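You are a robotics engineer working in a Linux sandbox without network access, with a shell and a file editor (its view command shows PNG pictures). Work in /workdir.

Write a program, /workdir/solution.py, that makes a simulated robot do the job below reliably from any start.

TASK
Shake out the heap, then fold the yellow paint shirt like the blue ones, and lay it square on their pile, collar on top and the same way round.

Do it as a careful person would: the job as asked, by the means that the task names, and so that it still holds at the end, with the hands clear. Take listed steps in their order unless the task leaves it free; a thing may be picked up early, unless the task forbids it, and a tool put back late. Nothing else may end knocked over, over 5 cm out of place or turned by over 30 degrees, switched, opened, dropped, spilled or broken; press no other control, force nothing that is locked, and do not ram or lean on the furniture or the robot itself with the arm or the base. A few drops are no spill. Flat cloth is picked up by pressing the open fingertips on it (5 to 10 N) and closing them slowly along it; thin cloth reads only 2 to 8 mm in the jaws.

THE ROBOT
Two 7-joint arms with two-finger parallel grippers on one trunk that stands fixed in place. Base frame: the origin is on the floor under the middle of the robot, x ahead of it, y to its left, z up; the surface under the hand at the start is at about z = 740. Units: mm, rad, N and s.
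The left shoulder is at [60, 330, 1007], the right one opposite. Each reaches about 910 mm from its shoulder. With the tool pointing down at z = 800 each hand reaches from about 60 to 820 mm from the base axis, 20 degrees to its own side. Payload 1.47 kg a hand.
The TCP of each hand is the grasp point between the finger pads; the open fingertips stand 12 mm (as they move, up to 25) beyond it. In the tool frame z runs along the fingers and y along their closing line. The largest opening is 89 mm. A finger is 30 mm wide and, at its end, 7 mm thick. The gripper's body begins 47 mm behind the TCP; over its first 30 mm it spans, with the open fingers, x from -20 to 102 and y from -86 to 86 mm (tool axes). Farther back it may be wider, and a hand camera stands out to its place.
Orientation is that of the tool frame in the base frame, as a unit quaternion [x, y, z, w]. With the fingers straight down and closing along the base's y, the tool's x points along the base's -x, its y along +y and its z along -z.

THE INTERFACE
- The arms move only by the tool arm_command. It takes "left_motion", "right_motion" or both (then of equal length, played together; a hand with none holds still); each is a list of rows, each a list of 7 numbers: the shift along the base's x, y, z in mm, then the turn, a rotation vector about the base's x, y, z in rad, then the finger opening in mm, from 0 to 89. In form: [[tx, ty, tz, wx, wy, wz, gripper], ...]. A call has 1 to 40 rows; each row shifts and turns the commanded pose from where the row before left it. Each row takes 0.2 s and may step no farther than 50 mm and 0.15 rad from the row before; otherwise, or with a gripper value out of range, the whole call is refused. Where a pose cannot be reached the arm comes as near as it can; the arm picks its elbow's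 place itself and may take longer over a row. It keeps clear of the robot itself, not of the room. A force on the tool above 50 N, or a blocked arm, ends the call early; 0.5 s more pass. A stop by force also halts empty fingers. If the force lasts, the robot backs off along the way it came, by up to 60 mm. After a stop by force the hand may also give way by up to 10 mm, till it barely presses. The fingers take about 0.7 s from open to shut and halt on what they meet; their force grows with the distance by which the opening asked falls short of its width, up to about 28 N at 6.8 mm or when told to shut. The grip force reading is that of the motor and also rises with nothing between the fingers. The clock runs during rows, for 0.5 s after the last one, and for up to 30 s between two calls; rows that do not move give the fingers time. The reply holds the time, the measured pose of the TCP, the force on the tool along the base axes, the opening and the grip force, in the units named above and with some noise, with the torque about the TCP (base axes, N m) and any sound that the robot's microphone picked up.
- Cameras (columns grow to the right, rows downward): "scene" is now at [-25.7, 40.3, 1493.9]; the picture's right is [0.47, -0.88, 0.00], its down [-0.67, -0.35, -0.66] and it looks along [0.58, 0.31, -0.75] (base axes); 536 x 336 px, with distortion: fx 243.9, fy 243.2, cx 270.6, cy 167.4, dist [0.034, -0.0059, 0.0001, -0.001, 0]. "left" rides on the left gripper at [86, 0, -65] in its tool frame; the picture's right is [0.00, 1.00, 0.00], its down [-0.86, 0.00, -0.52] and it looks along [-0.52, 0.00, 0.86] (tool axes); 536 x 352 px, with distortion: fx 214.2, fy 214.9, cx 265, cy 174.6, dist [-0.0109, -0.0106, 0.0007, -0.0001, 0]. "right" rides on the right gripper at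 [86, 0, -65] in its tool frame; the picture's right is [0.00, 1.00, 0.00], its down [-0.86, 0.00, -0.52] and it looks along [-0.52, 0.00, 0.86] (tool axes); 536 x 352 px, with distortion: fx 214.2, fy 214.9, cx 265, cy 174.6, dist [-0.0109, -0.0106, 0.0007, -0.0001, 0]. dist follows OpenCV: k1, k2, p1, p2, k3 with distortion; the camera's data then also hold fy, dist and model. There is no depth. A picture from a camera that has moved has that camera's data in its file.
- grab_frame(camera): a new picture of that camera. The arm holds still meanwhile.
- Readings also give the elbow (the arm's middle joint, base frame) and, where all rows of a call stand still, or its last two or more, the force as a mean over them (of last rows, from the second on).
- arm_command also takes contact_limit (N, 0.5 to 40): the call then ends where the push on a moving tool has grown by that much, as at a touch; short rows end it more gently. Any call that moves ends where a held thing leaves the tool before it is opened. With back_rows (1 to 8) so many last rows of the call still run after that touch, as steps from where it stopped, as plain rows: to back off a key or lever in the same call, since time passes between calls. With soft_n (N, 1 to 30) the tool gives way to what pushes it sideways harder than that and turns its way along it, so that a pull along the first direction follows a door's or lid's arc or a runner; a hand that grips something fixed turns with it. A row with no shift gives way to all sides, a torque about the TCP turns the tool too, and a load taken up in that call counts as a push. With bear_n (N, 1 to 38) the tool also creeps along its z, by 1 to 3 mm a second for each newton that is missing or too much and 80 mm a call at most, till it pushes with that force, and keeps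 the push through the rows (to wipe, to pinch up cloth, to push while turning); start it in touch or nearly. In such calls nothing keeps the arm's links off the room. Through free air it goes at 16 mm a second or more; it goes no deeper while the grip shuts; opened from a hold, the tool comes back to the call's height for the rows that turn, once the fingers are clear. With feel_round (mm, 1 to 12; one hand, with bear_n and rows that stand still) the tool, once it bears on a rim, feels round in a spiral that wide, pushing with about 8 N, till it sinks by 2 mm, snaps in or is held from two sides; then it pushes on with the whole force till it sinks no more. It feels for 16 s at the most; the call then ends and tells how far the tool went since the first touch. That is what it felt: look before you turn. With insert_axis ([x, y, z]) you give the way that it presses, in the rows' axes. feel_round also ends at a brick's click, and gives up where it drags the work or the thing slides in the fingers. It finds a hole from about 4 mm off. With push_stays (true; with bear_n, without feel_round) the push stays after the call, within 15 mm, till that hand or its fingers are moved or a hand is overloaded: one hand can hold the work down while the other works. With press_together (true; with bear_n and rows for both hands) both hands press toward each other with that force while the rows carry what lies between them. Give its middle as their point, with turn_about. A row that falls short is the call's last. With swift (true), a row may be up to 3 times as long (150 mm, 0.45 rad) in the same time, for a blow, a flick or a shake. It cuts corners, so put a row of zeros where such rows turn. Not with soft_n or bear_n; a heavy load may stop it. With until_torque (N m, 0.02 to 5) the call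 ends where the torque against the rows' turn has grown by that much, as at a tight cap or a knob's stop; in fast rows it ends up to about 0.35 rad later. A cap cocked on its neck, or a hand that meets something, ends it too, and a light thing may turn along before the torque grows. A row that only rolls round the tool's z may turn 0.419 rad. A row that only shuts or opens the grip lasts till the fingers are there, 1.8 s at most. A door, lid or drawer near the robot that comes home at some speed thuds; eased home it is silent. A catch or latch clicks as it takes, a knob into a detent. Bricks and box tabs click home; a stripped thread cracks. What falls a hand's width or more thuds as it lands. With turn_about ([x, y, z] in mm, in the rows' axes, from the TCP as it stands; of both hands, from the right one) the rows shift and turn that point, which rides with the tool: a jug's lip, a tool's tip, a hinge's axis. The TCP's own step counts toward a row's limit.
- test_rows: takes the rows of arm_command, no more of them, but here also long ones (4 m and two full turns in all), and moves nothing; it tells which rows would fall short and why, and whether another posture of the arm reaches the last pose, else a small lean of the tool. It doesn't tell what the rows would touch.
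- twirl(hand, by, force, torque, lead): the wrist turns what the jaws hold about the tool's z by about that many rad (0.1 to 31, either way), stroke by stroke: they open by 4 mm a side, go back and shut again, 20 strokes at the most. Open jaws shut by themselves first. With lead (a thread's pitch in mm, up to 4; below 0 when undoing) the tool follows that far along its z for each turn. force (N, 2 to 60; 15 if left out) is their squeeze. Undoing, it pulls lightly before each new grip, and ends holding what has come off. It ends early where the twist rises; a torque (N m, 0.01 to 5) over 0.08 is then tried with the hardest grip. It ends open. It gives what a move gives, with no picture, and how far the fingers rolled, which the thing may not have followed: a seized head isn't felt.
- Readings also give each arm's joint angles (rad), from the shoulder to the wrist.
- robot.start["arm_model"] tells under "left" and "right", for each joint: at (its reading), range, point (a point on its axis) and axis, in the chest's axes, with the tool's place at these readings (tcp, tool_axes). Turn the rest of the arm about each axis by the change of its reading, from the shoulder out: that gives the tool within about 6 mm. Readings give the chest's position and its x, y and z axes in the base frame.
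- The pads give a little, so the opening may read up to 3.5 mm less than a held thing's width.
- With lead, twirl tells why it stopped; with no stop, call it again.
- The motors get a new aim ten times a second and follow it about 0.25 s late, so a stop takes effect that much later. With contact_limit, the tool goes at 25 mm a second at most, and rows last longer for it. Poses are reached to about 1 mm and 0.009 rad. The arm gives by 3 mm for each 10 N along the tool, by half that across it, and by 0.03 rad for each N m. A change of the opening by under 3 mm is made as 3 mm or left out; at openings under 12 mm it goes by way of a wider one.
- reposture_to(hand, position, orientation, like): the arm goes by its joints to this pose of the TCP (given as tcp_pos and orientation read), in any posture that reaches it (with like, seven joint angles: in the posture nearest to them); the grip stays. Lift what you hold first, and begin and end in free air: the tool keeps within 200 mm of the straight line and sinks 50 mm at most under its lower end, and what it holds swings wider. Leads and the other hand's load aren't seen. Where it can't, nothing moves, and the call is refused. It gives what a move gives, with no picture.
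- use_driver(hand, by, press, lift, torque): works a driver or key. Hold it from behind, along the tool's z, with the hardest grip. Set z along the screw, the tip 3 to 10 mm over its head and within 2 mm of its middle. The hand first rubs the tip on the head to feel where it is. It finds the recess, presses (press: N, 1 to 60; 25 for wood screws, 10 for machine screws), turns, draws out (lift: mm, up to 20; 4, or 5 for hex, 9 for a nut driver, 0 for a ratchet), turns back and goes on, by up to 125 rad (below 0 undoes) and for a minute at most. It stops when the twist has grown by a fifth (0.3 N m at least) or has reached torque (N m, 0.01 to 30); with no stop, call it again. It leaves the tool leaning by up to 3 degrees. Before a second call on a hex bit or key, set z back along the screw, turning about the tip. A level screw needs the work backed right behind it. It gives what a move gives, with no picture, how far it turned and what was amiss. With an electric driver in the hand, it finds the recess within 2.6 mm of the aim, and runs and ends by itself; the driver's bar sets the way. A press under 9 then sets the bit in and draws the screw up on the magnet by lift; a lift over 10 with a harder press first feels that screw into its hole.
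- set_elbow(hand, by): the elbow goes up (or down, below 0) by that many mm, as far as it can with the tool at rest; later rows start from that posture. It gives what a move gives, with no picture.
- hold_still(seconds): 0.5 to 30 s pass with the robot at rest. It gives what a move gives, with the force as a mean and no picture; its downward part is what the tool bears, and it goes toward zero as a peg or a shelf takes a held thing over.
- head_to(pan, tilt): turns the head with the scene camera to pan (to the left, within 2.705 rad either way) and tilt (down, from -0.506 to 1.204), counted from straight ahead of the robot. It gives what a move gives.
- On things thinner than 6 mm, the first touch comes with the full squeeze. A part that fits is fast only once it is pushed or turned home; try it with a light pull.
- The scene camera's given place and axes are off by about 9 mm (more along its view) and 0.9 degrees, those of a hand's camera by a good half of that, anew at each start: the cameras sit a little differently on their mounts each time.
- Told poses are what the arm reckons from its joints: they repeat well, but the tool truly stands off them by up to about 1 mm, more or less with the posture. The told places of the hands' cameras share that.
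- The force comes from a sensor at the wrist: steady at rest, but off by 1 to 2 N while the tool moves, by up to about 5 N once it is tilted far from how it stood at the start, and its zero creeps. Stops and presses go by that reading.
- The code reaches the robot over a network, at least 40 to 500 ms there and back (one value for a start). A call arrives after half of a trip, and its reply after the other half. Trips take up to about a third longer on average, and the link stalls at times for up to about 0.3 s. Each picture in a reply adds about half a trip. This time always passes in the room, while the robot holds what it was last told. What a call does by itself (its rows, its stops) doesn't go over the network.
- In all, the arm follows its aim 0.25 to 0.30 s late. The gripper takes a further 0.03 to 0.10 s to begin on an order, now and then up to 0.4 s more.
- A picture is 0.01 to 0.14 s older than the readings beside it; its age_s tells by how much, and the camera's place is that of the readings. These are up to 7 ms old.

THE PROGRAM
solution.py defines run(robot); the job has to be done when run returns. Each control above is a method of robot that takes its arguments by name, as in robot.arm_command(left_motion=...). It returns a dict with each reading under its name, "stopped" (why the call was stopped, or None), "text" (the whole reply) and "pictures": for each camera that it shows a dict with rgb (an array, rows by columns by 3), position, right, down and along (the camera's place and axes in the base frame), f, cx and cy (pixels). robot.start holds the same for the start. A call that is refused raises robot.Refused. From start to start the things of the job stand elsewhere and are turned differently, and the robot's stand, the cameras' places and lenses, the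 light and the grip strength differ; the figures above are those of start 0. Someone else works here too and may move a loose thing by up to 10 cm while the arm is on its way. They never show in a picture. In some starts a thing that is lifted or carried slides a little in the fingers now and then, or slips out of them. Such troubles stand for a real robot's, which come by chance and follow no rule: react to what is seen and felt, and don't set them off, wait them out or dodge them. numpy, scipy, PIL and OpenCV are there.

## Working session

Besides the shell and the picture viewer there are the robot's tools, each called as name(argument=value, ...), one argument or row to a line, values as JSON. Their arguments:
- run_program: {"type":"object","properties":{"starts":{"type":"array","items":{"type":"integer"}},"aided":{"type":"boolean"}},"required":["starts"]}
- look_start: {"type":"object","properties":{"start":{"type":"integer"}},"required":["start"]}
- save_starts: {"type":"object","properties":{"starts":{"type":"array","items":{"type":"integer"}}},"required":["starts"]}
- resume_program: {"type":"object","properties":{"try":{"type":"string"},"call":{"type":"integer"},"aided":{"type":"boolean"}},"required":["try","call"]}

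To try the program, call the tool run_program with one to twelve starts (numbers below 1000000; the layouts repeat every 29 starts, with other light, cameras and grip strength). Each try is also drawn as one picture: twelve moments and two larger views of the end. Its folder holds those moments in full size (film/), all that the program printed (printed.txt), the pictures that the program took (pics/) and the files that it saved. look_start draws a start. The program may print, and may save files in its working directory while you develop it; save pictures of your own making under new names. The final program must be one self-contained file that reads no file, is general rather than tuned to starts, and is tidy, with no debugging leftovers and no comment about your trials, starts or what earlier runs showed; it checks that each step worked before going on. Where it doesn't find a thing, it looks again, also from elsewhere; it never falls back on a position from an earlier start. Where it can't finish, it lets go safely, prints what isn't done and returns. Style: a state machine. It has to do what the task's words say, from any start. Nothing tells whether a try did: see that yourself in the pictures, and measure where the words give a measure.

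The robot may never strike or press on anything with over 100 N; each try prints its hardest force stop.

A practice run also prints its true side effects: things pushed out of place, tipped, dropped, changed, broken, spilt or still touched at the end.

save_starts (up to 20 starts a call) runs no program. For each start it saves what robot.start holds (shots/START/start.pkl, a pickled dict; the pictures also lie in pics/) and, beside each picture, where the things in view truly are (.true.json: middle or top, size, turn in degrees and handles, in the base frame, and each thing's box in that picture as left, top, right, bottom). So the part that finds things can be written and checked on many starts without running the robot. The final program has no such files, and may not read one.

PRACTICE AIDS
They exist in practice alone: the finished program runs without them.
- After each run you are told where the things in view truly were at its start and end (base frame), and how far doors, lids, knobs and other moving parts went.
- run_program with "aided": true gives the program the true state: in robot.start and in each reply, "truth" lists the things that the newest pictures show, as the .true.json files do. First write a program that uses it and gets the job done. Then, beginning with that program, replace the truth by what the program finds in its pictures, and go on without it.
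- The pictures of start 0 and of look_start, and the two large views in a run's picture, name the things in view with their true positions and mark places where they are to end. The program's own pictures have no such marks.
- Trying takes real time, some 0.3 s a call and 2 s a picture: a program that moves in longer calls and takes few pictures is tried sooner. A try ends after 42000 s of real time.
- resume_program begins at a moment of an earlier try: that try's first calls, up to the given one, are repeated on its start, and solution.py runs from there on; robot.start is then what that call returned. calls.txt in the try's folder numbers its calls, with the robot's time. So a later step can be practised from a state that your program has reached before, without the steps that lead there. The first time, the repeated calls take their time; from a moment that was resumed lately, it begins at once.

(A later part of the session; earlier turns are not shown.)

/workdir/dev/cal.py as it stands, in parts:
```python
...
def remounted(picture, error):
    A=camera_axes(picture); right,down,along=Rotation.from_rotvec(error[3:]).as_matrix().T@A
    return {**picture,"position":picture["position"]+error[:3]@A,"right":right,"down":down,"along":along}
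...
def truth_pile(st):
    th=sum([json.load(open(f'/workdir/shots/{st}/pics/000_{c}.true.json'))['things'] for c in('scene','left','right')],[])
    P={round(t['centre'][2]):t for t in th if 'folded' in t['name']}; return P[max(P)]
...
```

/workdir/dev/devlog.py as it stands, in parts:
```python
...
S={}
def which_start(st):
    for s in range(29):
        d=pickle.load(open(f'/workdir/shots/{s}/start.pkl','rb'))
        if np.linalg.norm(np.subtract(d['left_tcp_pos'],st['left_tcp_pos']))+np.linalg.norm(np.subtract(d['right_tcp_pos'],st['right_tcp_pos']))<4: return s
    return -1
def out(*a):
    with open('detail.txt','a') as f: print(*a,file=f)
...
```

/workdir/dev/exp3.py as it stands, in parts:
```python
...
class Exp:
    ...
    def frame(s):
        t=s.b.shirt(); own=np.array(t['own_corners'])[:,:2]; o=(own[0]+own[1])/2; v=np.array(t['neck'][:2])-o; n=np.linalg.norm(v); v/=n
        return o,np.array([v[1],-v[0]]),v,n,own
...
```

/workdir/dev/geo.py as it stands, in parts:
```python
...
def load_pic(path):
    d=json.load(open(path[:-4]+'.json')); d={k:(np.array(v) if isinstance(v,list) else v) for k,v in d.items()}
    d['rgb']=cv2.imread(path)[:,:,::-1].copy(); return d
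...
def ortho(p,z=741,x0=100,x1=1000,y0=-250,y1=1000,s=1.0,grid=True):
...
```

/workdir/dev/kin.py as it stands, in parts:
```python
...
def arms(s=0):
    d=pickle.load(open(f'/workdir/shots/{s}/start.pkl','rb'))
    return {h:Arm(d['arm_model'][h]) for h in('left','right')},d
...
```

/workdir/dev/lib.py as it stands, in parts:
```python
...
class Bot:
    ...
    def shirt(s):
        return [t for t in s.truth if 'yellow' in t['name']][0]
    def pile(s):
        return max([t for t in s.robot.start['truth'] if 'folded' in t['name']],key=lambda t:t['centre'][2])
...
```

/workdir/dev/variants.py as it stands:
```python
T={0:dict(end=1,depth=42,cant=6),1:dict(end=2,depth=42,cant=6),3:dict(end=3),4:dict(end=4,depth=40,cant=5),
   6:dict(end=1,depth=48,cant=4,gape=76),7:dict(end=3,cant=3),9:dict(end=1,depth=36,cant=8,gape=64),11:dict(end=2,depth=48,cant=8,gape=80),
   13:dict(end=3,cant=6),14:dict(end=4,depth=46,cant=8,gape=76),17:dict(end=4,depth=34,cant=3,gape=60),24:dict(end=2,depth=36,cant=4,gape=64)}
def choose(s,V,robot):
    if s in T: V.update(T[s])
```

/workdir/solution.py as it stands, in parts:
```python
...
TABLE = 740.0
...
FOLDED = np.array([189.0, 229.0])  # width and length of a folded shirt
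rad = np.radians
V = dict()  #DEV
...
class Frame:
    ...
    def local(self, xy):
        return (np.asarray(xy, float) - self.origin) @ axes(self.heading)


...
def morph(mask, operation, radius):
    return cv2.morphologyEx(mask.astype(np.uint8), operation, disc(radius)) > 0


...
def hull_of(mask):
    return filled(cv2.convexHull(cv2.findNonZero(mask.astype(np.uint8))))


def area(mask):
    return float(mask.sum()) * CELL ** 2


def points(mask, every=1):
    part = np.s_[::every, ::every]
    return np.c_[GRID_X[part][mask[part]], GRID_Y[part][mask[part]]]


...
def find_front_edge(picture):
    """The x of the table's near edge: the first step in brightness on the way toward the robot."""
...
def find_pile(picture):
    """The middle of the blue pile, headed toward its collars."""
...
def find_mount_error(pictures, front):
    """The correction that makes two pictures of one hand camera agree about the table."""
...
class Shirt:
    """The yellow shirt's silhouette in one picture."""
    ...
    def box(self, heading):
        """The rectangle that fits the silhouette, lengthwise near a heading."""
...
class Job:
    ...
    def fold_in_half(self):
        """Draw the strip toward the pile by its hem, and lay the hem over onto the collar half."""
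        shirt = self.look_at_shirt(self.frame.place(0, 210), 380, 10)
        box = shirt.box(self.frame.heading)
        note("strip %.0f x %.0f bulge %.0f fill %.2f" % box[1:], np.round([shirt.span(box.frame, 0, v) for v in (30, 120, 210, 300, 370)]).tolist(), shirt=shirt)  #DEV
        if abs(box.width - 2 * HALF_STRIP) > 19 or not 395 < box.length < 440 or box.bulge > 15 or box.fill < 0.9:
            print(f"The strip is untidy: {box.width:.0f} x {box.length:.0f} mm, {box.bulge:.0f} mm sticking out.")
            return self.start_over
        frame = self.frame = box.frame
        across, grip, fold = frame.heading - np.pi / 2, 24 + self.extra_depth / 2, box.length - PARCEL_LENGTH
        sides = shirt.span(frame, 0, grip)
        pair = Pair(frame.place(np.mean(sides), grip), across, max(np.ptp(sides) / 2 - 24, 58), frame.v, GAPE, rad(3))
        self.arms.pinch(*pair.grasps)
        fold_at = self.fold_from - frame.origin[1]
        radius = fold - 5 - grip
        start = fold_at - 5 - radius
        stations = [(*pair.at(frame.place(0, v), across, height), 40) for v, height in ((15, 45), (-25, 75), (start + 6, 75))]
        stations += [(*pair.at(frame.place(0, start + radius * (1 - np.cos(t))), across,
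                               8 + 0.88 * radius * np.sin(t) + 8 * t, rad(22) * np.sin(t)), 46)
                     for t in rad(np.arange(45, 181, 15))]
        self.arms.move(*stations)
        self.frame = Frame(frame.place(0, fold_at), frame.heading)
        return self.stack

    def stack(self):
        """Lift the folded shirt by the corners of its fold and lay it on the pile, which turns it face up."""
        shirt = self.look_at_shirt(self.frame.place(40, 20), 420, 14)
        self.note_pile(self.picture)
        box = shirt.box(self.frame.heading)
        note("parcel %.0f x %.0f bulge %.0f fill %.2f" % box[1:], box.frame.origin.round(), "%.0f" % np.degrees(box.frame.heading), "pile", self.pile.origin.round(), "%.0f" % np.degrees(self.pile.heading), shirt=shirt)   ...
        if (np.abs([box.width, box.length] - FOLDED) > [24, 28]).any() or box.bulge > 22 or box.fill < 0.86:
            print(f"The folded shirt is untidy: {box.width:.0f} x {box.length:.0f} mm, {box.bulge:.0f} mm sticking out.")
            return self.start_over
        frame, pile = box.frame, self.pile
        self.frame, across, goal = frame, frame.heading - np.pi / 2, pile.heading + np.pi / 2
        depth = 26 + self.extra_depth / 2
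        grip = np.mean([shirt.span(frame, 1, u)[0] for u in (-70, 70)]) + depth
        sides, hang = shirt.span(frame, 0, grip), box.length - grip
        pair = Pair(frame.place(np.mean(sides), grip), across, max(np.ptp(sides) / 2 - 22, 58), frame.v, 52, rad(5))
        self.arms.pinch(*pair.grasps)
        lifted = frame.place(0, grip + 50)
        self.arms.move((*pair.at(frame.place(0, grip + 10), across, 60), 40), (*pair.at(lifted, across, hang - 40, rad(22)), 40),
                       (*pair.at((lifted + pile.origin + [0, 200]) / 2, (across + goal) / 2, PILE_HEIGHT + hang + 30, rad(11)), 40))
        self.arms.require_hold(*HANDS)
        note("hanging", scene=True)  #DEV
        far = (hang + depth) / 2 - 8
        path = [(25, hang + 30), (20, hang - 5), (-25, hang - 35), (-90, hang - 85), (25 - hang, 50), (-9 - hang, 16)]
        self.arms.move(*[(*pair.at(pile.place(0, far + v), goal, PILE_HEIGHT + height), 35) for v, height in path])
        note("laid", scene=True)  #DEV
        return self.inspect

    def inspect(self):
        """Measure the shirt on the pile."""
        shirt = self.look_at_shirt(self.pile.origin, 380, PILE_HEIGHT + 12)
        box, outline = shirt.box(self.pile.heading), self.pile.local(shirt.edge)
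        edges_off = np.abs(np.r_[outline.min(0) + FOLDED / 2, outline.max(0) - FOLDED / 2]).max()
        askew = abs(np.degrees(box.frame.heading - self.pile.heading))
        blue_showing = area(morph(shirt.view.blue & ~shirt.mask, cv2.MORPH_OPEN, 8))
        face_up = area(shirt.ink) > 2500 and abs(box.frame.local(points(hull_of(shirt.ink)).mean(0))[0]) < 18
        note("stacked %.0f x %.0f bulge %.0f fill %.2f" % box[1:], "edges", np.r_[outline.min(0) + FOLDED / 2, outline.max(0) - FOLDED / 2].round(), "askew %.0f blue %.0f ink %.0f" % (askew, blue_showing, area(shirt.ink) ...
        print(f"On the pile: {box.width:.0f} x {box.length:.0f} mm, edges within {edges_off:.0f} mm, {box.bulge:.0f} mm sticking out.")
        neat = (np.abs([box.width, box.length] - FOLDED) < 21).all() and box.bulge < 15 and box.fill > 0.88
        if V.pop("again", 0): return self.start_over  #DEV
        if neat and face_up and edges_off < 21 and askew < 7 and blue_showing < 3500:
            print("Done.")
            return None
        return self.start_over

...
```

```bash
cd /workdir/dev && cat > gates.py <<'EOF'
import sys,glob,re,pickle; sys.path[:0]=['/workdir/dev','/workdir']
import numpy as np
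from geo import load_pic
from solution import *
from cal import truth_pile
for d in sys.argv[1:]:
    st=int(d.split('start')[-1]); P=[load_pic(f) for f in sorted(glob.glob(d+'/pics/*left.png'))]
    front=find_front_edge(P[1]); e=find_mount_error(P[:2],front); P=[remounted(p,e) for p in P]; pile=find_pile(P[1]); T=truth_pile(st%29)
    err=lambda p: None if p is None else (p.origin-T['centre'][:2]).round().tolist()+[round(np.degrees(p.heading)-T['yaw']-90)]
    print('==',st,'pile',err(pile))
    for k,kind in re.findall(r'## <(\d+)> (strip|parcel|stacked)',open(d+'/detail.txt').read()):
        p=P[int(k)+1]; sh=Shirt(p,TABLE+{'strip':10,'parcel':14,'stacked':54}[kind])
        if kind!='stacked':
            b=sh.box(rad(88)); print('  ',kind,'%.0f x %.0f bulge %.0f fill %.2f'%b[1:],err(find_pile(p)) if kind=='parcel' else '')
        else:
            b=sh.box(pile.heading); o=pile.local(sh.edge); ink=area(sh.ink)
            print('  ',kind,'%.0f x %.0f bulge %.0f fill %.2f'%b[1:],np.r_[o.min(0)+FOLDED/2,o.max(0)-FOLDED/2].round(),'askew %.0f'%np.degrees(b.frame.heading-pile.heading),'blue',area(morph(sh.view.blue&~sh.mask,cv2.MORPH_OPEN,8)),'ink',ink,b.frame.local(points(hull_of(sh.ink)).mean(0)).round() if ink else '')
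            t=pickle.load(open(d+f'/truth_{int(k):02d}.pkl','rb')); print('      truth',{a:t[a] for a in('centre','size','yaw','neck','top_z') if a in t},T['centre'],T['yaw'])
EOF
python3 gates.py ../runs/008_start{3,7,13,11,0,1,4,14,17}
```

```text
== 3 pile [2.0, 4.0, 0]
   strip 178 x 414 bulge 21 fill 0.99 
   parcel 179 x 214 bulge 5 fill 0.94 [0.0, 5.0, 1]
   stacked 184 x 225 bulge 4 fill 0.93 [-10.   1.  -8.  -1.] askew 2 blue 0.0 ink 5592.0 [ 8. 86.]
      truth {'centre': [463.0, 64.0, 797.0], 'neck': [577.0, 67.0, 783.0], 'top_z': 820.0} [474.0, 57.0, 771.0] -91.0
== 7 pile [6.0, 8.0, 0]
   strip 182 x 416 bulge 16 fill 1.00 
   parcel 187 x 213 bulge 6 fill 0.96 [1.0, 9.0, -1]
   stacked 193 x 216 bulge 8 fill 0.95 [ 0. 10. 16. -2.] askew -1 blue 0.0 ink 5832.0 [-8. 77.]
      truth {'centre': [364.0, 88.0, 796.0], 'neck': [476.0, 96.0, 782.0], 'top_z': 817.0} [361.0, 88.0, 771.0] -92.0
== 13 pile [-1.0, 3.0, 0]
   strip 172 x 423 bulge 9 fill 0.99 
   parcel 176 x 209 bulge 2 fill 0.96 [-6.0, 4.0, 0]
   stacked 181 x 221 bulge 4 fill 0.95 [ 0. -4.  3. -4.] askew -5 blue 0.0 ink 6064.0 [-6. 76.]
      truth {'centre': [404.0, 37.0, 796.0], 'neck': [519.0, 27.0, 783.0], 'top_z': 817.0} [418.0, 31.0, 771.0] -99.0
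== 11 pile [1.0, 6.0, -1]
   strip 182 x 412 bulge 9 fill 1.00 
   parcel 188 x 213 bulge 4 fill 0.95 [-1.0, 6.0, -1]
   parcel 200 x 193 bulge 10 fill 0.97 [3.0, 7.0, -1]
   stacked 191 x 209 bulge 5 fill 0.86 [-11.  13.  -1.  -4.] askew 2 blue 0.0 ink 2792.0 [-15.  40.]
      truth {'centre': [437.0, 13.0, 799.0], 'neck': [521.0, 40.0, 787.0], 'top_z': 827.0} [449.0, 5.0, 771.0] -84.0
== 0 pile [0.0, 2.0, 0]
   strip 172 x 409 bulge 8 fill 1.00 
   parcel 179 x 214 bulge 3 fill 0.95 [-5.0, -0.0, 0]
   parcel 206 x 185 bulge 10 fill 0.97 [-2.0, 1.0, 0]
   stacked 150 x 288 bulge 27 fill 0.86 [-71. -11.  -4. -15.] askew -48 blue 2104.0 ink 3372.0 [ 32. 128.]
      truth {'centre': [378.0, 84.0, 789.0], 'neck': [486.0, 40.0, 783.0], 'top_z': 819.0} [397.0, 31.0, 771.0] -97.0
== 1 pile [4.0, 4.0, 0]
   strip 172 x 415 bulge 14 fill 1.01 
   parcel 183 x 211 bulge 5 fill 0.96 [3.0, 3.0, 0]
   parcel 200 x 187 bulge 8 fill 0.98 [5.0, 4.0, 0]
   stacked 194 x 233 bulge 12 fill 0.85 [ -1. -30.  31. -22.] askew 4 blue 264.0 ink 0.0 
      truth {'centre': [342.0, 39.0, 801.0], 'neck': [368.0, -25.0, 822.0], 'top_z': 845.0} [361.0, 66.0, 771.0] -78.0
== 4 pile [1.0, 2.0, -1]
   strip 180 x 418 bulge 10 fill 0.99 
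   parcel 180 x 211 bulge 11 fill 0.86 [-2.0, 1.0, -1]
   stacked 163 x 348 bulge 19 fill 0.86 [-93. -77.  -4. -11.] askew -33 blue 2840.0 ink 0.0 
      truth {'centre': [307.0, 89.0, 775.0], 'neck': [222.0, 216.0, 742.0], 'top_z': 824.0} [370.0, 17.0, 771.0] -92.0
== 14 pile [2.0, 6.0, 0]
   strip 168 x 418 bulge 11 fill 1.00 
   parcel 170 x 202 bulge 7 fill 0.99 [-4.0, 6.0, -1]
   stacked 175 x 194 bulge 15 fill 0.92 [  1. -19.  -8. -44.] askew -3 blue 3032.0 ink 448.0 [-1. 19.]
      truth {'centre': [381.0, 127.0, 801.0], 'neck': [430.0, 79.0, 819.0], 'top_z': 854.0} [425.0, 120.0, 771.0] -92.0
== 17 pile [6.0, -1.0, 1]
   strip 192 x 420 bulge 10 fill 0.99 
   parcel 197 x 215 bulge 9 fill 0.95 [5.0, -1.0, 0]
   stacked 181 x 340 bulge 20 fill 0.85 [-91. -53.   9.  -1.] askew -37 blue 2036.0 ink 0.0 
      truth {'centre': [306.0, 141.0, 780.0], 'neck': [214.0, 275.0, 746.0], 'top_z': 842.0} [360.0, 92.0, 771.0] -81.0
```

```bash
cd /workdir/dev && cat > /tmp/v.py <<'EOF'
import sys,glob,re,pickle; sys.path[:0]=['/workdir/dev','/workdir']
import numpy as np, cv2
from geo import *
from solution import *
ims=[]
for st in (3,7,1,14,13):
    d=f'/workdir/runs/008_start{st}'; P=sorted(glob.glob(d+'/pics/*left.png'))
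    k=int(re.findall(r'## <(\d+)> strip',open(d+'/detail.txt').read())[0]); p=load_pic(P[k+1]); sh=Shirt(p,TABLE+10); b=sh.box(rad(88))
    u,v=b.frame.local(sh.edge).T; print(st,round(u.min()),round(v[u.argmin()]),round(u.max()),round(v[u.argmax()]),round(v.min()),round(u[v.argmin()]))
    x,y=b.frame.origin; ims.append(ortho(p,750,x-130,x+130,y-50,y+470,1.0,False).transpose(1,0,2)[:520,:260][:,::-1])
cv2.imwrite('/workdir/dev/v.png',np.hstack(ims))
EOF
python3 /tmp/v.py
```

```text
3 -91 317 92 113 -21 50
7 -97 390 93 318 -16 44
1 -101 376 90 282 -14 37
14 -93 390 89 290 -7 56
13 -90 395 91 346 -11 70
```

View /workdir/dev/v.png

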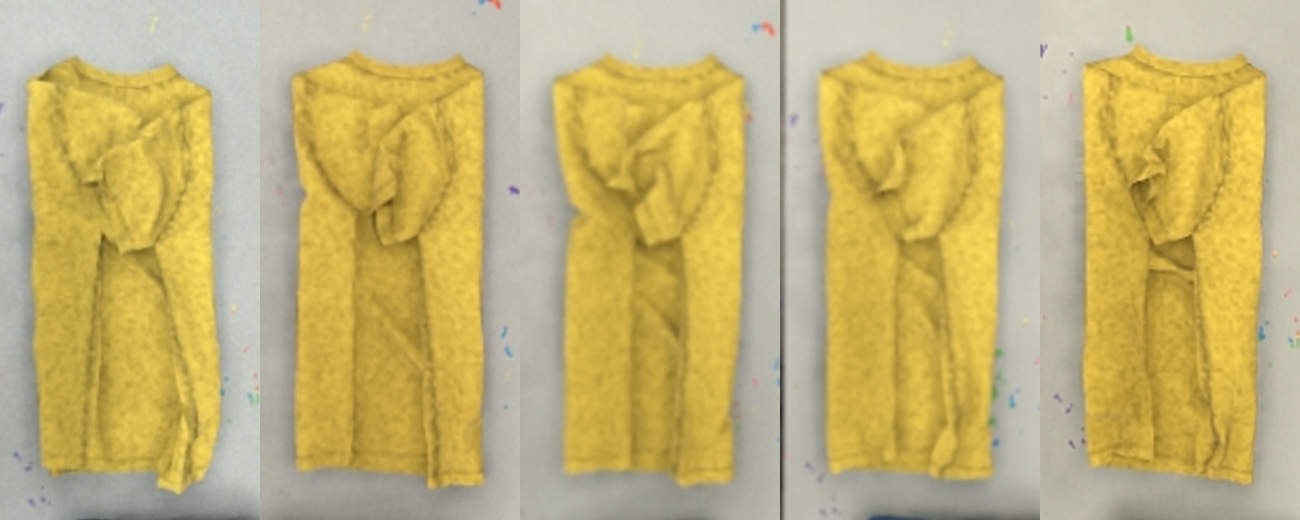

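```bash
cd /workdir/dev && awk '/def fold_in_half/,/def check/' exp5.py | cut -c1-190; for s in 3 7 13; do grep -A0 "own" ../runs/008_start$s/detail.txt | tail -1; done; python3 - <<'EOF'
import pickle,json
t=pickle.load(open('/workdir/runs/008_start3/truth_08.pkl','rb')); print(t)
th=json.load(open('/workdir/shots/3/pics/000_scene.true.json'))['things']
for a in th:
    if 'folded' in a['name']: print(a)
EOF
```

```text
    def fold_in_half(self):
        shirt = self.look_at_shirt(self.frame.place(0, 210), 380, TABLE + 10)
        frame, width, size = shirt.box(self.frame.heading)
        self.frame = frame
        note("strip %.0f x %.0f" % (width, size), np.round([shirt.span(frame, 0, v) for v in (30, 120, 210, 300, 370)]).tolist(), shirt=shirt)  #DEV
        if V["end"] in (1, 4):
            a, b, way = (24, size - 42, 1) if V["end"] == 1 else (size - 36, 22, -1)
            self.arms.pinch(Grasp(LEFT, frame.place(0, a), frame.heading + np.pi / 2, way * frame.v))
            hand, radius = self.arms.pose[LEFT], (b - a) / 2
            self.arms.move(*[(hand.to(frame.place(0, a + radius * (1 - np.cos(t))), 8 + 0.88 * abs(radius) * np.sin(t) + 7 * t), 46)
                             for t in rad(np.arange(15, 181, 15))])
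            self.arms.require_hold(LEFT)
            self.frame = Frame(frame.place(0, 200 if V["end"] == 1 else 0), frame.heading)
            return self.turn_parcel if V["end"] == 1 else self.stack
        across = frame.heading - np.pi / 2
        pair = Pair(frame.place(0, 24), across, np.ptp(shirt.span(frame, 0, 25)) / 2 - 24, frame.v, cant=rad(3))
        self.arms.pinch(*pair.grasps)
        drag = frame.place(0, 200)[1] - self.beside_pile - 60
        a, b = 24 - drag, size - 42 - drag
        radius = (b - a) / 2
        stations = [(*pair.at(frame.place(0, 15), across, 45), 40), (*pair.at(frame.place(0, -25), across, 75), 40), (*pair.at(frame.place(0, a + 6), across, 75), 40)]
        stations += [(*pair.at(frame.place(0, a + radius * (1 - np.cos(t))), across, 8 + 0.88 * radius * np.sin(t) + 8 * t, dodge=rad(22) * np.sin(t)), 46)
                     for t in rad(np.arange(45, 181, 15))]
        self.arms.move(*stations)
        self.arms.require_hold(*HANDS)
        self.frame = Frame(frame.place(0, 200 - drag), frame.heading)
        return self.turn_parcel if V["end"] == 2 else self.stack

    def look_at_parcel(self):
        shirt = self.look_at_shirt(self.frame.place(0, 110), 400, TABLE + 14)
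        self.pile = find_pile(self.picture) or self.pile
        frame, width, size = shirt.box(self.frame.heading)
        self.frame = frame
        note("parcel %.0f x %.0f" % (width, size), frame.origin.round(), "%.0f" % np.degrees(frame.heading), "pile", self.pile.origin.round(), "%.0f" % np.degrees(self.pile.heading), shirt=s
        return frame, width, size

    def turn_parcel(self):
        """Draw the folded shirt by its fold toward the pile and swing it round, so that both hands reach its collar end."""
        frame, width, size = self.look_at_parcel()
        swing, grip = rad(V["swing"]), np.array([V["hold"], 24])
        self.arms.pinch(Grasp(LEFT, frame.place(grip), frame.heading + np.pi / 2, frame.v, swing, gape=52, thickness=8, cant=rad(4)))
        hand = self.arms.pose[LEFT]
        pivot = frame.place(0, 173 - max(frame.origin[1] - self.beside_pile - 60, 0))
        frames = [Frame(pivot - (173 + 25 * t / swing) * unit(frame.heading + t), frame.heading + t) for t in np.linspace(0, swing, 8)]
        self.arms.move((hand.shifted(z=14), 30), *[(hand.to(f.place(grip), 18, hand.spin + f.heading - frame.heading), 30) for f in frames])
        self.arms.require_hold(LEFT)
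        self.frame = frames[-1]
        return self.stack

    def stack(self):
        """Take the folded shirt by two corners and lay it on the pile."""
        frame, width, size = self.look_at_parcel()
        shirt, pile, top = self.shirt, self.pile, PILE_TOP - TABLE
        across, goal = frame.heading - np.pi / 2, pile.heading + np.pi / 2
        if V["end"] in (1, 2):
            edge, way, depth = np.mean([shirt.span(frame, 1, u)[1] for u in (-70, 70)]), -1, V["depth"]
            hang, grip = edge - depth, edge - depth
        else:
            depth = V["depth"] if V["end"] == 4 else 26
            edge, way = np.mean([shirt.span(frame, 1, u)[0] for u in (-70, 70)]), 1
            hang, grip = size - edge - depth, edge + depth
        sides = shirt.span(frame, 0, grip)
        pair = Pair(frame.place(np.mean(sides), grip), across, np.ptp(sides) / 2 - 22, way * frame.v,
                    V["gape"] if V["end"] != 3 else 52, rad(V["cant"]), 8)
        self.arms.pinch(*pair.grasps)
        high, dodge = top + hang + 30, rad(22) * (V["end"] > 2)
        stations = [(*pair.at(frame.place(0, grip + way * 10), across, 60), 40), (*pair.at(frame.place(0, grip + way * 50), across, hang - 40, dodge=dodge), 40)]
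        beside = (frame.place(0, grip + way * 50) + pile.origin + [0, 200]) / 2
        stations += [(*pair.at(beside, (across + goal) / 2, high, dodge=dodge / 2), 40)]
        self.arms.move(*stations)
        self.arms.require_hold(*HANDS)
        note("hanging", scene=True)  #DEV
        if V["end"] == 3:
            far = -size / 2 + depth + hang
            path = [(far + 25, high, 0), (far + 20, top + hang - 5, 0), (far - 25, top + hang - 35, 0), (far - 90, top + hang - 85, 0),
                    (far - hang + 25, top + 50, 0), (far - hang - 4, top + 16, 0)]
        else:
            near = -size / 2
            path = [(near - 15, high, 0), (near - 15, top + hang - 18, 0), (near + 70, top + hang - 35, 5), (near + hang - 45, top + 85, 12),
                    (near + hang + 2, top + 20, 18)]
        self.arms.move(*[(*pair.at(pile.place(0, v), goal, h, rad(roll)), 35) for v, h, roll in path])
        self.arms.require_hold(*HANDS)
        note("laid", scene=True)  #DEV
        return self.check

    def check(self):
      own [[527, 144, 783], [544, 13, 789], [495, 68, 801], [466, 35, 805]] neck [577.0, 67.0, 783.0] open 0.28 top 820.0
      own [[471, 166, 783], [447, 8, 789], [428, 89, 793], [376, 98, 792]] neck [476.0, 96.0, 782.0] open 0.29 top 817.0
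      own [[527, 78, 788], [464, -13, 795], [461, 53, 804], [410, -7, 790]] neck [519.0, 27.0, 783.0] open 0.27 top 817.0
{'name': 'yellow paint shirt', 'centre': [463.0, 64.0, 797.0], 'corners': [[382.0, 155.0, 800.0], [376.0, -27.0, 801.0], [569.0, -21.0, 791.0], [564.0, 153.0, 796.0]], 'top_z': 820.0, 'own_corners': [[527.0, 144.0, 783.0], [544.0, 13.0, 789.0], [495.0, 68.0, 801.0], [466.0, 35.0, 805.0]], 'lies_open': 0.28, 'neck': [577.0, 67.0, 783.0]}
{'name': 'folded paint shirt', 'centre': [474.0, 57.0, 771.0], 'size': [189.0, 229.0, 21.0], 'yaw': -91.0, 'tilt': 0, 'foot_top_z': [761.0, 782.0], 'box': [301, 188, 371, 257]}
{'name': 'folded paint shirt', 'centre': [484.0, 59.0, 750.0], 'size': [189.0, 229.0, 21.0], 'yaw': -94.0, 'tilt': 0, 'foot_top_z': [738.0, 762.0], 'box': [299, 196, 348, 257]}
```

```bash
cd /workdir && python3 - <<'EOF'
s=open('solution.py').read()
s=s.replace("box.bulge > 15 or box.fill < 0.9:","box.bulge > 28 or box.fill < 0.92:")
s=s.replace("box.bulge > 22 or box.fill < 0.86:","box.bulge > 17 or box.fill < 0.88:")
s=s.replace("area(shirt.ink) > 2500 and","area(shirt.ink) > 3000 and")
s=s.replace("""        if V.pop("again", 0): return self.start_over  #DEV""","""        if V.pop("again", 0): V["limit"] = self.arms.reading["clock"] + 25; return self.start_over  #DEV""")
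open('solution.py','w').write(s)
d=open('dev/devlog.py').read()
a=d.index('def which_start'); b=d.index('def out(')
d=d[:a]+"def which_start(st):\n    import os,re\n    m=re.search(r'start(\\d+)',os.getcwd()); return int(m.group(1)) if m else -1\n"+d[b:]
open('dev/devlog.py','w').write(d)
open('dev/variants.py','w').write("T={34:dict(again=1),45:dict(again=1)}\ndef choose(s,V,robot):\n    V.update(limit=200,start=s); V.update(T.get(s,{}))\n")
EOF
cd dev; python3 why.py 008:0:3 008:3:3 008:11:3 008:6:5 008:24:5 008:24:3 008:9:2 008:9:3 008:9:4 008:6:2 2>&1 | tail -12
```

```text
008:0:3 lay_by_side score 0.39 area 99436 [(1, 49, 27), (-1, 77, 150)]
008:3:3 lay_by_side score 0.30 area 92000 [(1, 72, 29), (-1, 89, 154)]
008:11:3 lay_by_side score 0.29 area 95180 [(1, 118, 153), (-1, 103, 15)]
008:6:5 lay_by_side score 0.32 area 97632 [(1, 59, 42), (-1, 74, 150)]
008:24:5 lay_by_side score 0.28 area 84712 [(1, 89, 35), (-1, 102, 173)]
008:24:3 lay_by_side score 0.29 area 57280 [(1, 60, 2), (-1, 254, 183)]
008:9:2 lay_by_ends score 0.57 area 101236 [(1, 4, 45), (-1, 1, 28)]
008:9:3 lay_by_side score 0.50 area 111324 [(1, 12, 42), (-1, 48, 130)]
008:9:4 fold_far_side score 0.54 area 106288 [(1, 10, 10), (-1, 58, 156)]
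008:6:2 lay_by_side score 0.43 area 79700 [(1, 17, 22), (-1, 220, 84)]
```

View /workdir/dev/v.png

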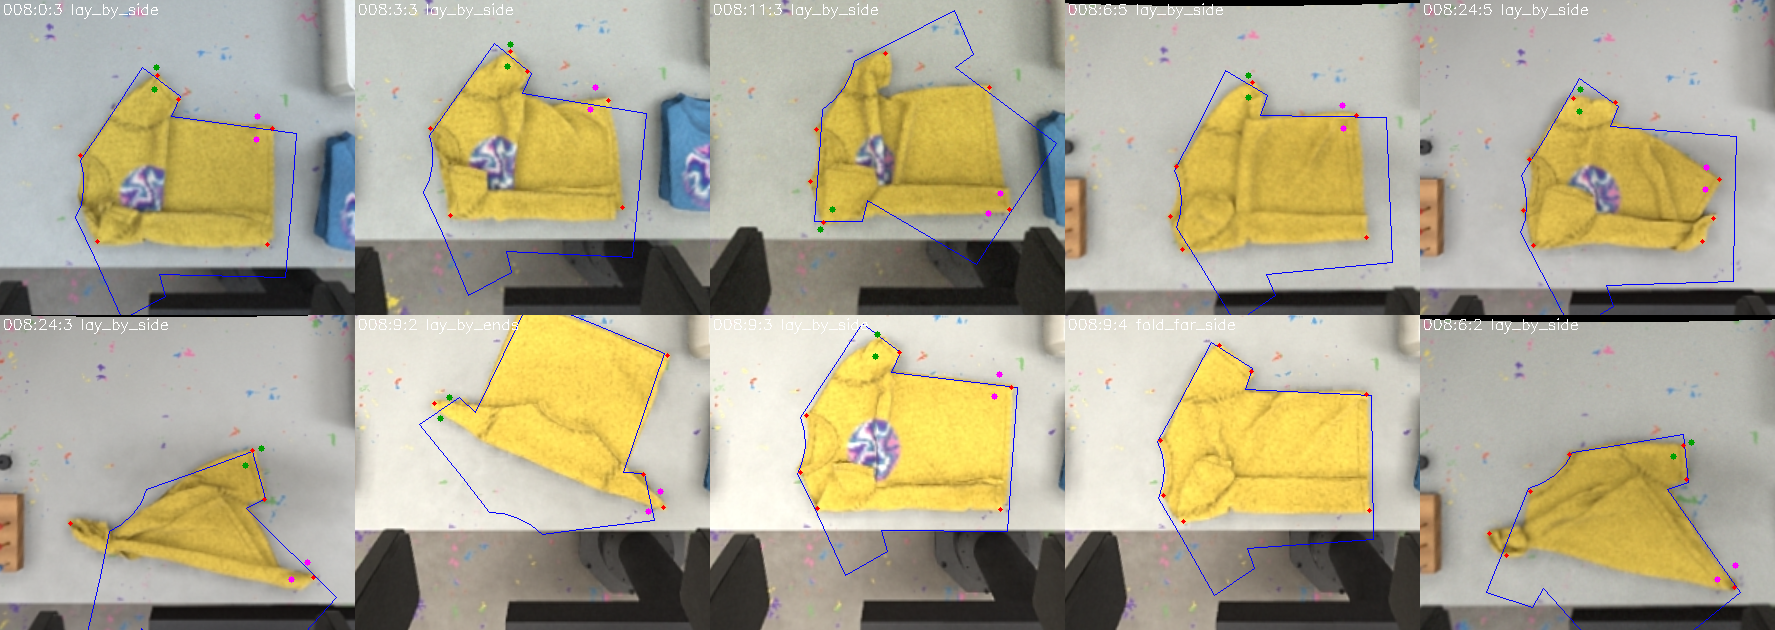

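```bash
cd /workdir/dev && python3 dry.py 008 0 1 4 6 9 11 14 17 24 2>&1 | awk '{g=0; for(i=1;i<=NF;i++) if($i=="gap") g=$(i+1)+0; if(g<30 || $NF!="0") print}' | cut -c1-220 | head -40
```

```text
4:5 fold_far_side clock 11 gap 112(fold_far_side:4/10:L24R22) {'left': [-0.2, 1.3], 'right': [-0.6, -0.3]}  bad 8
       pinch right BASKET row6/7
       pinch right BASKET row6/9
11:5 lay_by_side clock 21 gap 16(hold_up:0/9:L31R28) {'left': [-0.2, 1.2], 'right': [-0.7, 0.7]} [array([625., 271., 881.]), array([353., 208., 881.])] bad 0
```

run_program(
  starts=[34,38,39,41,43,45,48,51,52,53,55,57],
  aided=true,
)

```text
start 34: the program ran to its end; ended at 220 s after 75 calls; force stops 0; side effects: none; picture: runs/009_start34/film.png
truly, at the start (base frame, mm): yellow paint shirt middle [522.0, 411.0, 772.0], its own corners (two of the hem, then the upper outer ends) [[601.0, 415.0, 741.0], [529.0, 407.0, 741.0], [473.0, 509.0, 741.0], [577.0, 334.0, 741.0]], the middle of its top edge [438.0, 433.0, 745.0], 20% lying open; folded paint shirt middle [407.0, 17.0, 771.0], turned -84.0 degrees; folded paint shirt middle [419.0, 26.0, 750.0], turned -87.0 degrees; thick pin middle [414.0, 835.0, 774.0], turned 90.0 degrees; thick pin middle [375.0, 836.0, 774.0], turned 90.0 degrees; thin pin middle [336.0, 835.0, 774.0], turned 90.0 degrees; shirt basket middle [740.0, -5.0, 782.0], turned 180.0 degrees
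truly, at the end (base frame, mm): yellow paint shirt middle [437.0, 431.0, 746.0], its own corners (two of the hem, then the upper outer ends) [[506.0, 376.0, 747.0], [286.0, 199.0, 746.0], [597.0, 279.0, 748.0], [416.0, 692.0, 743.0]], the middle of its top edge [570.0, 535.0, 742.0], 63% lying open; folded paint shirt middle [407.0, 17.0, 771.0], turned -84.0 degrees; folded paint shirt middle [419.0, 26.0, 750.0], turned -87.0 degrees
Not done: the yellow shirt does not lie neatly folded and square on the pile.
survey shake_out shake lay_by_ends lay_by_ends shake_out shake lay_by_ends lay_by_ends shake_out shake lay_by_side shake_out shake lay_by_ends give_up

start 38: the program ran to its end; ended at 209 s after 68 calls; force stops 0; side effects: none; picture: runs/009_start38/film.png
truly, at the start (base frame, mm): yellow paint shirt middle [622.0, 361.0, 772.0], its own corners (two of the hem, then the upper outer ends) [[701.0, 366.0, 741.0], [629.0, 357.0, 741.0], [572.0, 459.0, 741.0], [677.0, 284.0, 741.0]], the middle of its top edge [538.0, 383.0, 745.0], 20% lying open; folded paint shirt middle [513.0, -38.0, 771.0], turned -98.0 degrees; folded paint shirt middle [523.0, -41.0, 750.0], turned -101.0 degrees
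truly, at the end (base frame, mm): yellow paint shirt middle [511.0, 395.0, 756.0], its own corners (two of the hem, then the upper outer ends) [[614.0, 301.0, 747.0], [475.0, 285.0, 741.0], [484.0, 203.0, 743.0], [615.0, 635.0, 751.0]], the middle of its top edge [587.0, 435.0, 742.0], 36% lying open; folded paint shirt middle [513.0, -38.0, 771.0], turned -98.0 degrees; folded paint shirt middle [523.0, -41.0, 750.0], turned -101.0 degrees
Not done: the yellow shirt does not lie neatly folded and square on the pile.
survey shake_out shake lay_by_ends lay_by_ends lay_by_ends shake_out shake lay_by_ends lay_by_ends lay_by_ends shake_out shake give_up

start 39: the program ran to its end; ended at 143 s after 53 calls; force stops 0; side effects: none; picture: runs/009_start39/film.png
truly, at the start (base frame, mm): yellow paint shirt middle [478.0, 429.0, 772.0], its own corners (two of the hem, then the upper outer ends) [[399.0, 425.0, 741.0], [471.0, 433.0, 741.0], [527.0, 331.0, 741.0], [423.0, 506.0, 741.0]], the middle of its top edge [562.0, 407.0, 745.0], 20% lying open; folded paint shirt middle [382.0, 15.0, 771.0], turned -87.0 degrees; folded paint shirt middle [394.0, 20.0, 750.0], turned -90.0 degrees; thick pin middle [364.0, 835.0, 774.0], turned 90.0 degrees; thick pin middle [325.0, 836.0, 774.0], turned 90.0 degrees; shirt basket middle [690.0, -5.0, 782.0], turned 180.0 degrees; thin pin middle [286.0, 835.0, 774.0], turned 90.0 degrees; thin pin middle [405.0, 876.0, 774.0], turned 90.0 degrees
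truly, at the end (base frame, mm): yellow paint shirt middle [371.0, 20.0, 795.0], its own corners (two of the hem, then the upper outer ends) [[441.0, 129.0, 778.0], [453.0, -33.0, 788.0], [445.0, 50.0, 793.0], [385.0, -10.0, 796.0]], the middle of its top edge [490.0, 37.0, 783.0], 30% lying open; folded paint shirt middle [382.0, 15.0, 771.0], turned -87.0 degrees; folded paint shirt middle [394.0, 20.0, 750.0], turned -90.0 degrees
On the pile: 193 x 232 mm, edges within 17 mm, 8 mm sticking out.
Done.
survey shake_out shake lay_by_ends lay_by_side lay_by_side fold_far_side fold_in_half stack hanging laid inspect

start 41: the program ran to its end; ended at 160 s after 61 calls; force stops 0; side effects: none; picture: runs/009_start41/film.png
truly, at the start (base frame, mm): yellow paint shirt middle [478.0, 429.0, 772.0], its own corners (two of the hem, then the upper outer ends) [[399.0, 425.0, 741.0], [471.0, 433.0, 741.0], [527.0, 331.0, 741.0], [423.0, 506.0, 741.0]], the middle of its top edge [562.0, 407.0, 745.0], 20% lying open; folded paint shirt middle [365.0, 35.0, 771.0], turned -74.0 degrees; folded paint shirt middle [374.0, 47.0, 750.0], turned -76.0 degrees; shirt basket middle [689.0, 40.0, 782.0], turned -179.0 degrees
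truly, at the end (base frame, mm): yellow paint shirt middle [353.0, 33.0, 795.0], its own corners (two of the hem, then the upper outer ends) [[426.0, 110.0, 785.0], [433.0, -8.0, 790.0], [415.0, 78.0, 797.0], [379.0, 10.0, 799.0]], the middle of its top edge [472.0, 67.0, 783.0], 30% lying open; folded paint shirt middle [365.0, 35.0, 771.0], turned -74.0 degrees; folded paint shirt middle [374.0, 47.0, 750.0], turned -76.0 degrees
On the pile: 187 x 235 mm, edges within 12 mm, 3 mm sticking out.
Done.
survey shake_out shake lay_by_ends lay_by_ends lay_by_side lay_by_side fold_far_side fold_in_half stack hanging laid inspect

start 43: the program ran to its end; ended at 220 s after 66 calls; force stops 0; side effects: none; picture: runs/009_start43/film.png
truly, at the start (base frame, mm): yellow paint shirt middle [522.0, 411.0, 772.0], its own corners (two of the hem, then the upper outer ends) [[601.0, 416.0, 741.0], [529.0, 407.0, 741.0], [472.0, 509.0, 741.0], [577.0, 334.0, 741.0]], the middle of its top edge [438.0, 433.0, 745.0], 20% lying open; folded paint shirt middle [425.0, 121.0, 771.0], turned -92.0 degrees; folded paint shirt middle [435.0, 122.0, 750.0], turned -95.0 degrees; shirt basket middle [741.0, 12.0, 782.0], turned -180.0 degrees; thin pin middle [336.0, 835.0, 774.0], turned 90.0 degrees; thick pin middle [414.0, 835.0, 774.0], turned 90.0 degrees; thick pin middle [375.0, 836.0, 774.0], turned 90.0 degrees
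truly, at the end (base frame, mm): yellow paint shirt middle [432.0, 511.0, 749.0], its own corners (two of the hem, then the upper outer ends) [[378.0, 539.0, 742.0], [486.0, 358.0, 741.0], [346.0, 337.0, 748.0], [517.0, 766.0, 753.0]], the middle of its top edge [464.0, 537.0, 773.0], 44% lying open; folded paint shirt middle [425.0, 121.0, 771.0], turned -92.0 degrees; folded paint shirt middle [435.0, 122.0, 750.0], turned -95.0 degrees
Not done: the yellow shirt does not lie neatly folded and square on the pile.
survey shake_out shake lay_by_ends shake_out shake lay_by_ends lay_by_ends shake_out shake lay_by_ends lay_by_ends shake_out shake give_up

start 45: the program ran to its end; ended at 211 s after 83 calls; force stops 0; side effects: none; picture: runs/009_start45/film.png
truly, at the start (base frame, mm): yellow paint shirt middle [572.0, 311.0, 772.0], its own corners (two of the hem, then the upper outer ends) [[651.0, 316.0, 741.0], [579.0, 307.0, 741.0], [522.0, 409.0, 741.0], [627.0, 234.0, 741.0]], the middle of its top edge [488.0, 333.0, 745.0], 20% lying open; folded paint shirt middle [457.0, -79.0, 771.0], turned -80.0 degrees; folded paint shirt middle [467.0, -67.0, 750.0], turned -82.0 degrees; thin pin middle [386.0, 735.0, 774.0], turned 90.0 degrees; thick pin middle [425.0, 736.0, 774.0], turned 90.0 degrees; thick pin middle [464.0, 735.0, 774.0], turned 90.0 degrees; thick pin middle [385.0, 776.0, 774.0], turned 90.0 degrees; thin pin middle [465.0, 776.0, 774.0], turned 90.0 degrees; guide peg middle [424.0, 775.0, 765.0], turned 90.0 degrees; pin block middle [445.0, 755.0, 753.0], turned -90.0 degrees; thin pin middle [505.0, 776.0, 774.0], turned 90.0 degrees
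truly, at the end (base frame, mm): yellow paint shirt middle [453.0, 414.0, 747.0], its own corners (two of the hem, then the upper outer ends) [[394.0, 190.0, 747.0], [574.0, 201.0, 742.0], [629.0, 483.0, 746.0], [461.0, 516.0, 770.0]], the middle of its top edge [421.0, 596.0, 742.0], 67% lying open; folded paint shirt middle [457.0, -79.0, 771.0], turned -80.0 degrees; folded paint shirt middle [467.0, -67.0, 750.0], turned -82.0 degrees
Not done: the yellow shirt does not lie neatly folded and square on the pile.
survey shake_out shake lay_by_ends lay_by_ends shake_out shake lay_by_ends lay_by_side lay_by_side lay_by_side lay_by_side lay_by_side give_up

start 48: the program ran to its end; ended at 136 s after 53 calls; force stops 0; side effects: none; picture: runs/009_start48/film.png
truly, at the start (base frame, mm): yellow paint shirt middle [578.0, 379.0, 772.0], its own corners (two of the hem, then the upper outer ends) [[499.0, 375.0, 741.0], [571.0, 383.0, 741.0], [627.0, 281.0, 741.0], [523.0, 456.0, 741.0]], the middle of its top edge [662.0, 357.0, 745.0], 20% lying open; folded paint shirt middle [466.0, -38.0, 771.0], turned -97.0 degrees; folded paint shirt middle [476.0, -42.0, 750.0], turned -99.0 degrees; thin pin middle [386.0, 785.0, 774.0], turned 90.0 degrees; thick pin middle [425.0, 786.0, 774.0], turned 90.0 degrees; thick pin middle [464.0, 785.0, 774.0], turned 90.0 degrees; thin pin middle [465.0, 826.0, 774.0], turned 90.0 degrees; thick pin middle [385.0, 826.0, 774.0], turned 90.0 degrees; thin pin middle [505.0, 826.0, 774.0], turned 90.0 degrees; pin block middle [445.0, 805.0, 753.0], turned -90.0 degrees; guide peg middle [424.0, 825.0, 765.0], turned 90.0 degrees; clamp knob middle [585.0, 805.0, 749.0], turned 90.0 degrees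; shirt basket middle [793.0, -39.0, 782.0], turned 180.0 degrees
truly, at the end (base frame, mm): yellow paint shirt middle [449.0, -36.0, 798.0], its own corners (two of the hem, then the upper outer ends) [[532.0, 23.0, 791.0], [498.0, -87.0, 793.0], [518.0, -10.0, 809.0], [459.0, -64.0, 807.0]], the middle of its top edge [565.0, -48.0, 783.0], 29% lying open; folded paint shirt middle [466.0, -38.0, 771.0], turned -97.0 degrees; folded paint shirt middle [476.0, -42.0, 750.0], turned -99.0 degrees
On the pile: 187 x 229 mm, edges within 6 mm, 3 mm sticking out.
Done.
survey shake_out shake lay_by_ends lay_by_side lay_by_side fold_far_side fold_in_half stack hanging laid inspect

start 51: the program ran to its end; ended at 217 s after 72 calls; force stops 0; side effects: none; picture: runs/009_start51/film.png
truly, at the start (base frame, mm): yellow paint shirt middle [472.0, 361.0, 772.0], its own corners (two of the hem, then the upper outer ends) [[551.0, 365.0, 741.0], [479.0, 357.0, 741.0], [423.0, 459.0, 741.0], [527.0, 284.0, 741.0]], the middle of its top edge [388.0, 383.0, 745.0], 20% lying open; folded paint shirt middle [349.0, -25.0, 771.0], turned -97.0 degrees; folded paint shirt middle [359.0, -28.0, 750.0], turned -99.0 degrees; thick pin middle [364.0, 785.0, 774.0], turned 90.0 degrees; thick pin middle [325.0, 786.0, 774.0], turned 90.0 degrees; thin pin middle [286.0, 785.0, 774.0], turned 90.0 degrees; thin pin middle [365.0, 826.0, 774.0], turned 90.0 degrees; thin pin middle [405.0, 826.0, 774.0], turned 90.0 degrees; thick pin middle [285.0, 826.0, 774.0], turned 90.0 degrees; guide peg middle [324.0, 825.0, 765.0], turned 90.0 degrees; pin block middle [345.0, 805.0, 753.0], turned -90.0 degrees
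truly, at the end (base frame, mm): yellow paint shirt middle [388.0, 351.0, 746.0], its own corners (two of the hem, then the upper outer ends) [[613.0, 467.0, 749.0], [539.0, 183.0, 741.0], [241.0, 137.0, 753.0], [350.0, 604.0, 741.0]], the middle of its top edge [365.0, 350.0, 743.0], 73% lying open; folded paint shirt middle [349.0, -25.0, 771.0], turned -97.0 degrees; folded paint shirt middle [359.0, -28.0, 750.0], turned -99.0 degrees; shirt basket middle [690.0, -55.0, 782.0], turned 180.0 degrees
lay_by_ends broke off: stopped in row 5 (right hand): the held thing left the tool; the commanded pose is now the
Not done: the yellow shirt does not lie neatly folded and square on the pile.
survey shake_out shake lay_by_ends lay_by_ends recover lay_by_ends shake_out shake lay_by_ends lay_by_ends shake_out shake lay_by_ends lay_by_ends give_up

start 52: the program ran to its end; ended at 203 s after 60 calls; force stops 0; side effects: none; picture: runs/009_start52/film.png
truly, at the start (base frame, mm): yellow paint shirt middle [528.0, 429.0, 772.0], its own corners (two of the hem, then the upper outer ends) [[449.0, 425.0, 741.0], [521.0, 433.0, 741.0], [577.0, 331.0, 741.0], [473.0, 506.0, 741.0]], the middle of its top edge [612.0, 407.0, 745.0], 20% lying open; folded paint shirt middle [419.0, 89.0, 771.0], turned -76.0 degrees; folded paint shirt middle [429.0, 101.0, 750.0], turned -79.0 degrees
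truly, at the end (base frame, mm): yellow paint shirt middle [409.0, 512.0, 754.0], its own corners (two of the hem, then the upper outer ends) [[409.0, 413.0, 741.0], [412.0, 475.0, 741.0], [472.0, 772.0, 750.0], [361.0, 324.0, 756.0]], the middle of its top edge [498.0, 539.0, 742.0], 36% lying open; folded paint shirt middle [419.0, 89.0, 771.0], turned -76.0 degrees; folded paint shirt middle [429.0, 101.0, 750.0], turned -79.0 degrees
Not done: the yellow shirt does not lie neatly folded and square on the pile.
survey shake_out shake lay_by_ends lay_by_ends shake_out shake lay_by_ends lay_by_ends lay_by_ends shake_out shake give_up

start 53: the program ran to its end; ended at 214 s after 66 calls; force stops 0; side effects: none; picture: runs/009_start53/film.png
truly, at the start (base frame, mm): yellow paint shirt middle [478.0, 329.0, 772.0], its own corners (two of the hem, then the upper outer ends) [[399.0, 325.0, 741.0], [471.0, 333.0, 741.0], [527.0, 231.0, 741.0], [423.0, 406.0, 741.0]], the middle of its top edge [562.0, 307.0, 745.0], 20% lying open; folded paint shirt middle [355.0, -112.0, 771.0], turned -88.0 degrees; folded paint shirt middle [365.0, -107.0, 750.0], turned -91.0 degrees; thick pin middle [364.0, 735.0, 774.0], turned 90.0 degrees; shirt basket middle [698.0, -69.0, 782.0], turned 179.0 degrees; thick pin middle [325.0, 736.0, 774.0], turned 90.0 degrees; thin pin middle [286.0, 735.0, 774.0], turned 90.0 degrees; thin pin middle [405.0, 776.0, 774.0], turned 90.0 degrees; thin pin middle [365.0, 776.0, 774.0], turned 90.0 degrees; pin block middle [345.0, 755.0, 753.0], turned -90.0 degrees; guide peg middle [324.0, 775.0, 765.0], turned 90.0 degrees; thick pin middle [285.0, 776.0, 774.0], turned 90.0 degrees; clamp knob middle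 [485.0, 755.0, 749.0], turned 90.0 degrees
truly, at the end (base frame, mm): yellow paint shirt middle [381.0, 398.0, 753.0], its own corners (two of the hem, then the upper outer ends) [[354.0, 339.0, 760.0], [374.0, 313.0, 741.0], [351.0, 193.0, 748.0], [472.0, 642.0, 754.0]], the middle of its top edge [323.0, 438.0, 762.0], 34% lying open; folded paint shirt middle [355.0, -112.0, 771.0], turned -88.0 degrees; folded paint shirt middle [365.0, -107.0, 750.0], turned -91.0 degrees; shirt basket middle [698.0, -69.0, 782.0], turned 179.0 degrees
lay_by_ends broke off: the cloth is not in the right hand
Not done: the yellow shirt does not lie neatly folded and square on the pile.
survey shake_out shake lay_by_ends recover shake_out shake lay_by_ends lay_by_ends shake_out shake lay_by_ends lay_by_ends shake_out shake give_up

start 55: the program ran to its end; ended at 215 s after 68 calls; force stops 0; side effects: none; picture: runs/009_start55/film.png
truly, at the start (base frame, mm): yellow paint shirt middle [472.0, 411.0, 772.0], its own corners (two of the hem, then the upper outer ends) [[551.0, 415.0, 741.0], [479.0, 407.0, 741.0], [423.0, 509.0, 741.0], [527.0, 334.0, 741.0]], the middle of its top edge [388.0, 433.0, 745.0], 20% lying open; folded paint shirt middle [369.0, 85.0, 771.0], turned -72.0 degrees; folded paint shirt middle [378.0, 95.0, 750.0], turned -74.0 degrees
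truly, at the end (base frame, mm): yellow paint shirt middle [401.0, 482.0, 746.0], its own corners (two of the hem, then the upper outer ends) [[231.0, 250.0, 750.0], [468.0, 417.0, 754.0], [408.0, 744.0, 753.0], [555.0, 317.0, 741.0]], the middle of its top edge [542.0, 576.0, 742.0], 64% lying open; folded paint shirt middle [369.0, 85.0, 771.0], turned -72.0 degrees; folded paint shirt middle [378.0, 95.0, 750.0], turned -74.0 degrees
Not done: the yellow shirt does not lie neatly folded and square on the pile.
survey shake_out shake lay_by_ends lay_by_ends shake_out shake lay_by_ends lay_by_ends shake_out shake lay_by_ends lay_by_ends give_up

start 57: the program ran to its end; ended at 137 s after 53 calls; force stops 0; side effects: none; picture: runs/009_start57/film.png
truly, at the start (base frame, mm): yellow paint shirt middle [522.0, 311.0, 772.0], its own corners (two of the hem, then the upper outer ends) [[601.0, 316.0, 741.0], [529.0, 307.0, 741.0], [472.0, 409.0, 741.0], [577.0, 234.0, 741.0]], the middle of its top edge [438.0, 333.0, 745.0], 20% lying open; folded paint shirt middle [385.0, -84.0, 771.0], turned -89.0 degrees; folded paint shirt middle [395.0, -80.0, 750.0], turned -92.0 degrees; thin pin middle [336.0, 735.0, 774.0], turned 90.0 degrees; thick pin middle [375.0, 736.0, 774.0], turned 90.0 degrees; thick pin middle [414.0, 735.0, 774.0], turned 90.0 degrees; thin pin middle [415.0, 776.0, 774.0], turned 90.0 degrees; thick pin middle [335.0, 776.0, 774.0], turned 90.0 degrees; thin pin middle [455.0, 776.0, 774.0], turned 90.0 degrees; guide peg middle [374.0, 775.0, 765.0], turned 90.0 degrees; pin block middle [395.0, 755.0, 753.0], turned -90.0 degrees; shirt basket middle [740.0, -105.0, 782.0], turned -180.0 degrees
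truly, at the end (base frame, mm): yellow paint shirt middle [366.0, -82.0, 797.0], its own corners (two of the hem, then the upper outer ends) [[451.0, -25.0, 783.0], [442.0, -146.0, 783.0], [414.0, -53.0, 807.0], [381.0, -111.0, 787.0]], the middle of its top edge [482.0, -86.0, 783.0], 28% lying open; folded paint shirt middle [383.0, -84.0, 771.0], turned -89.0 degrees; folded paint shirt middle [393.0, -80.0, 750.0], turned -91.0 degrees
On the pile: 183 x 225 mm, edges within 11 mm, 4 mm sticking out.
Done.
survey shake_out shake lay_by_ends lay_by_side lay_by_side fold_far_side fold_in_half stack hanging laid inspect
```

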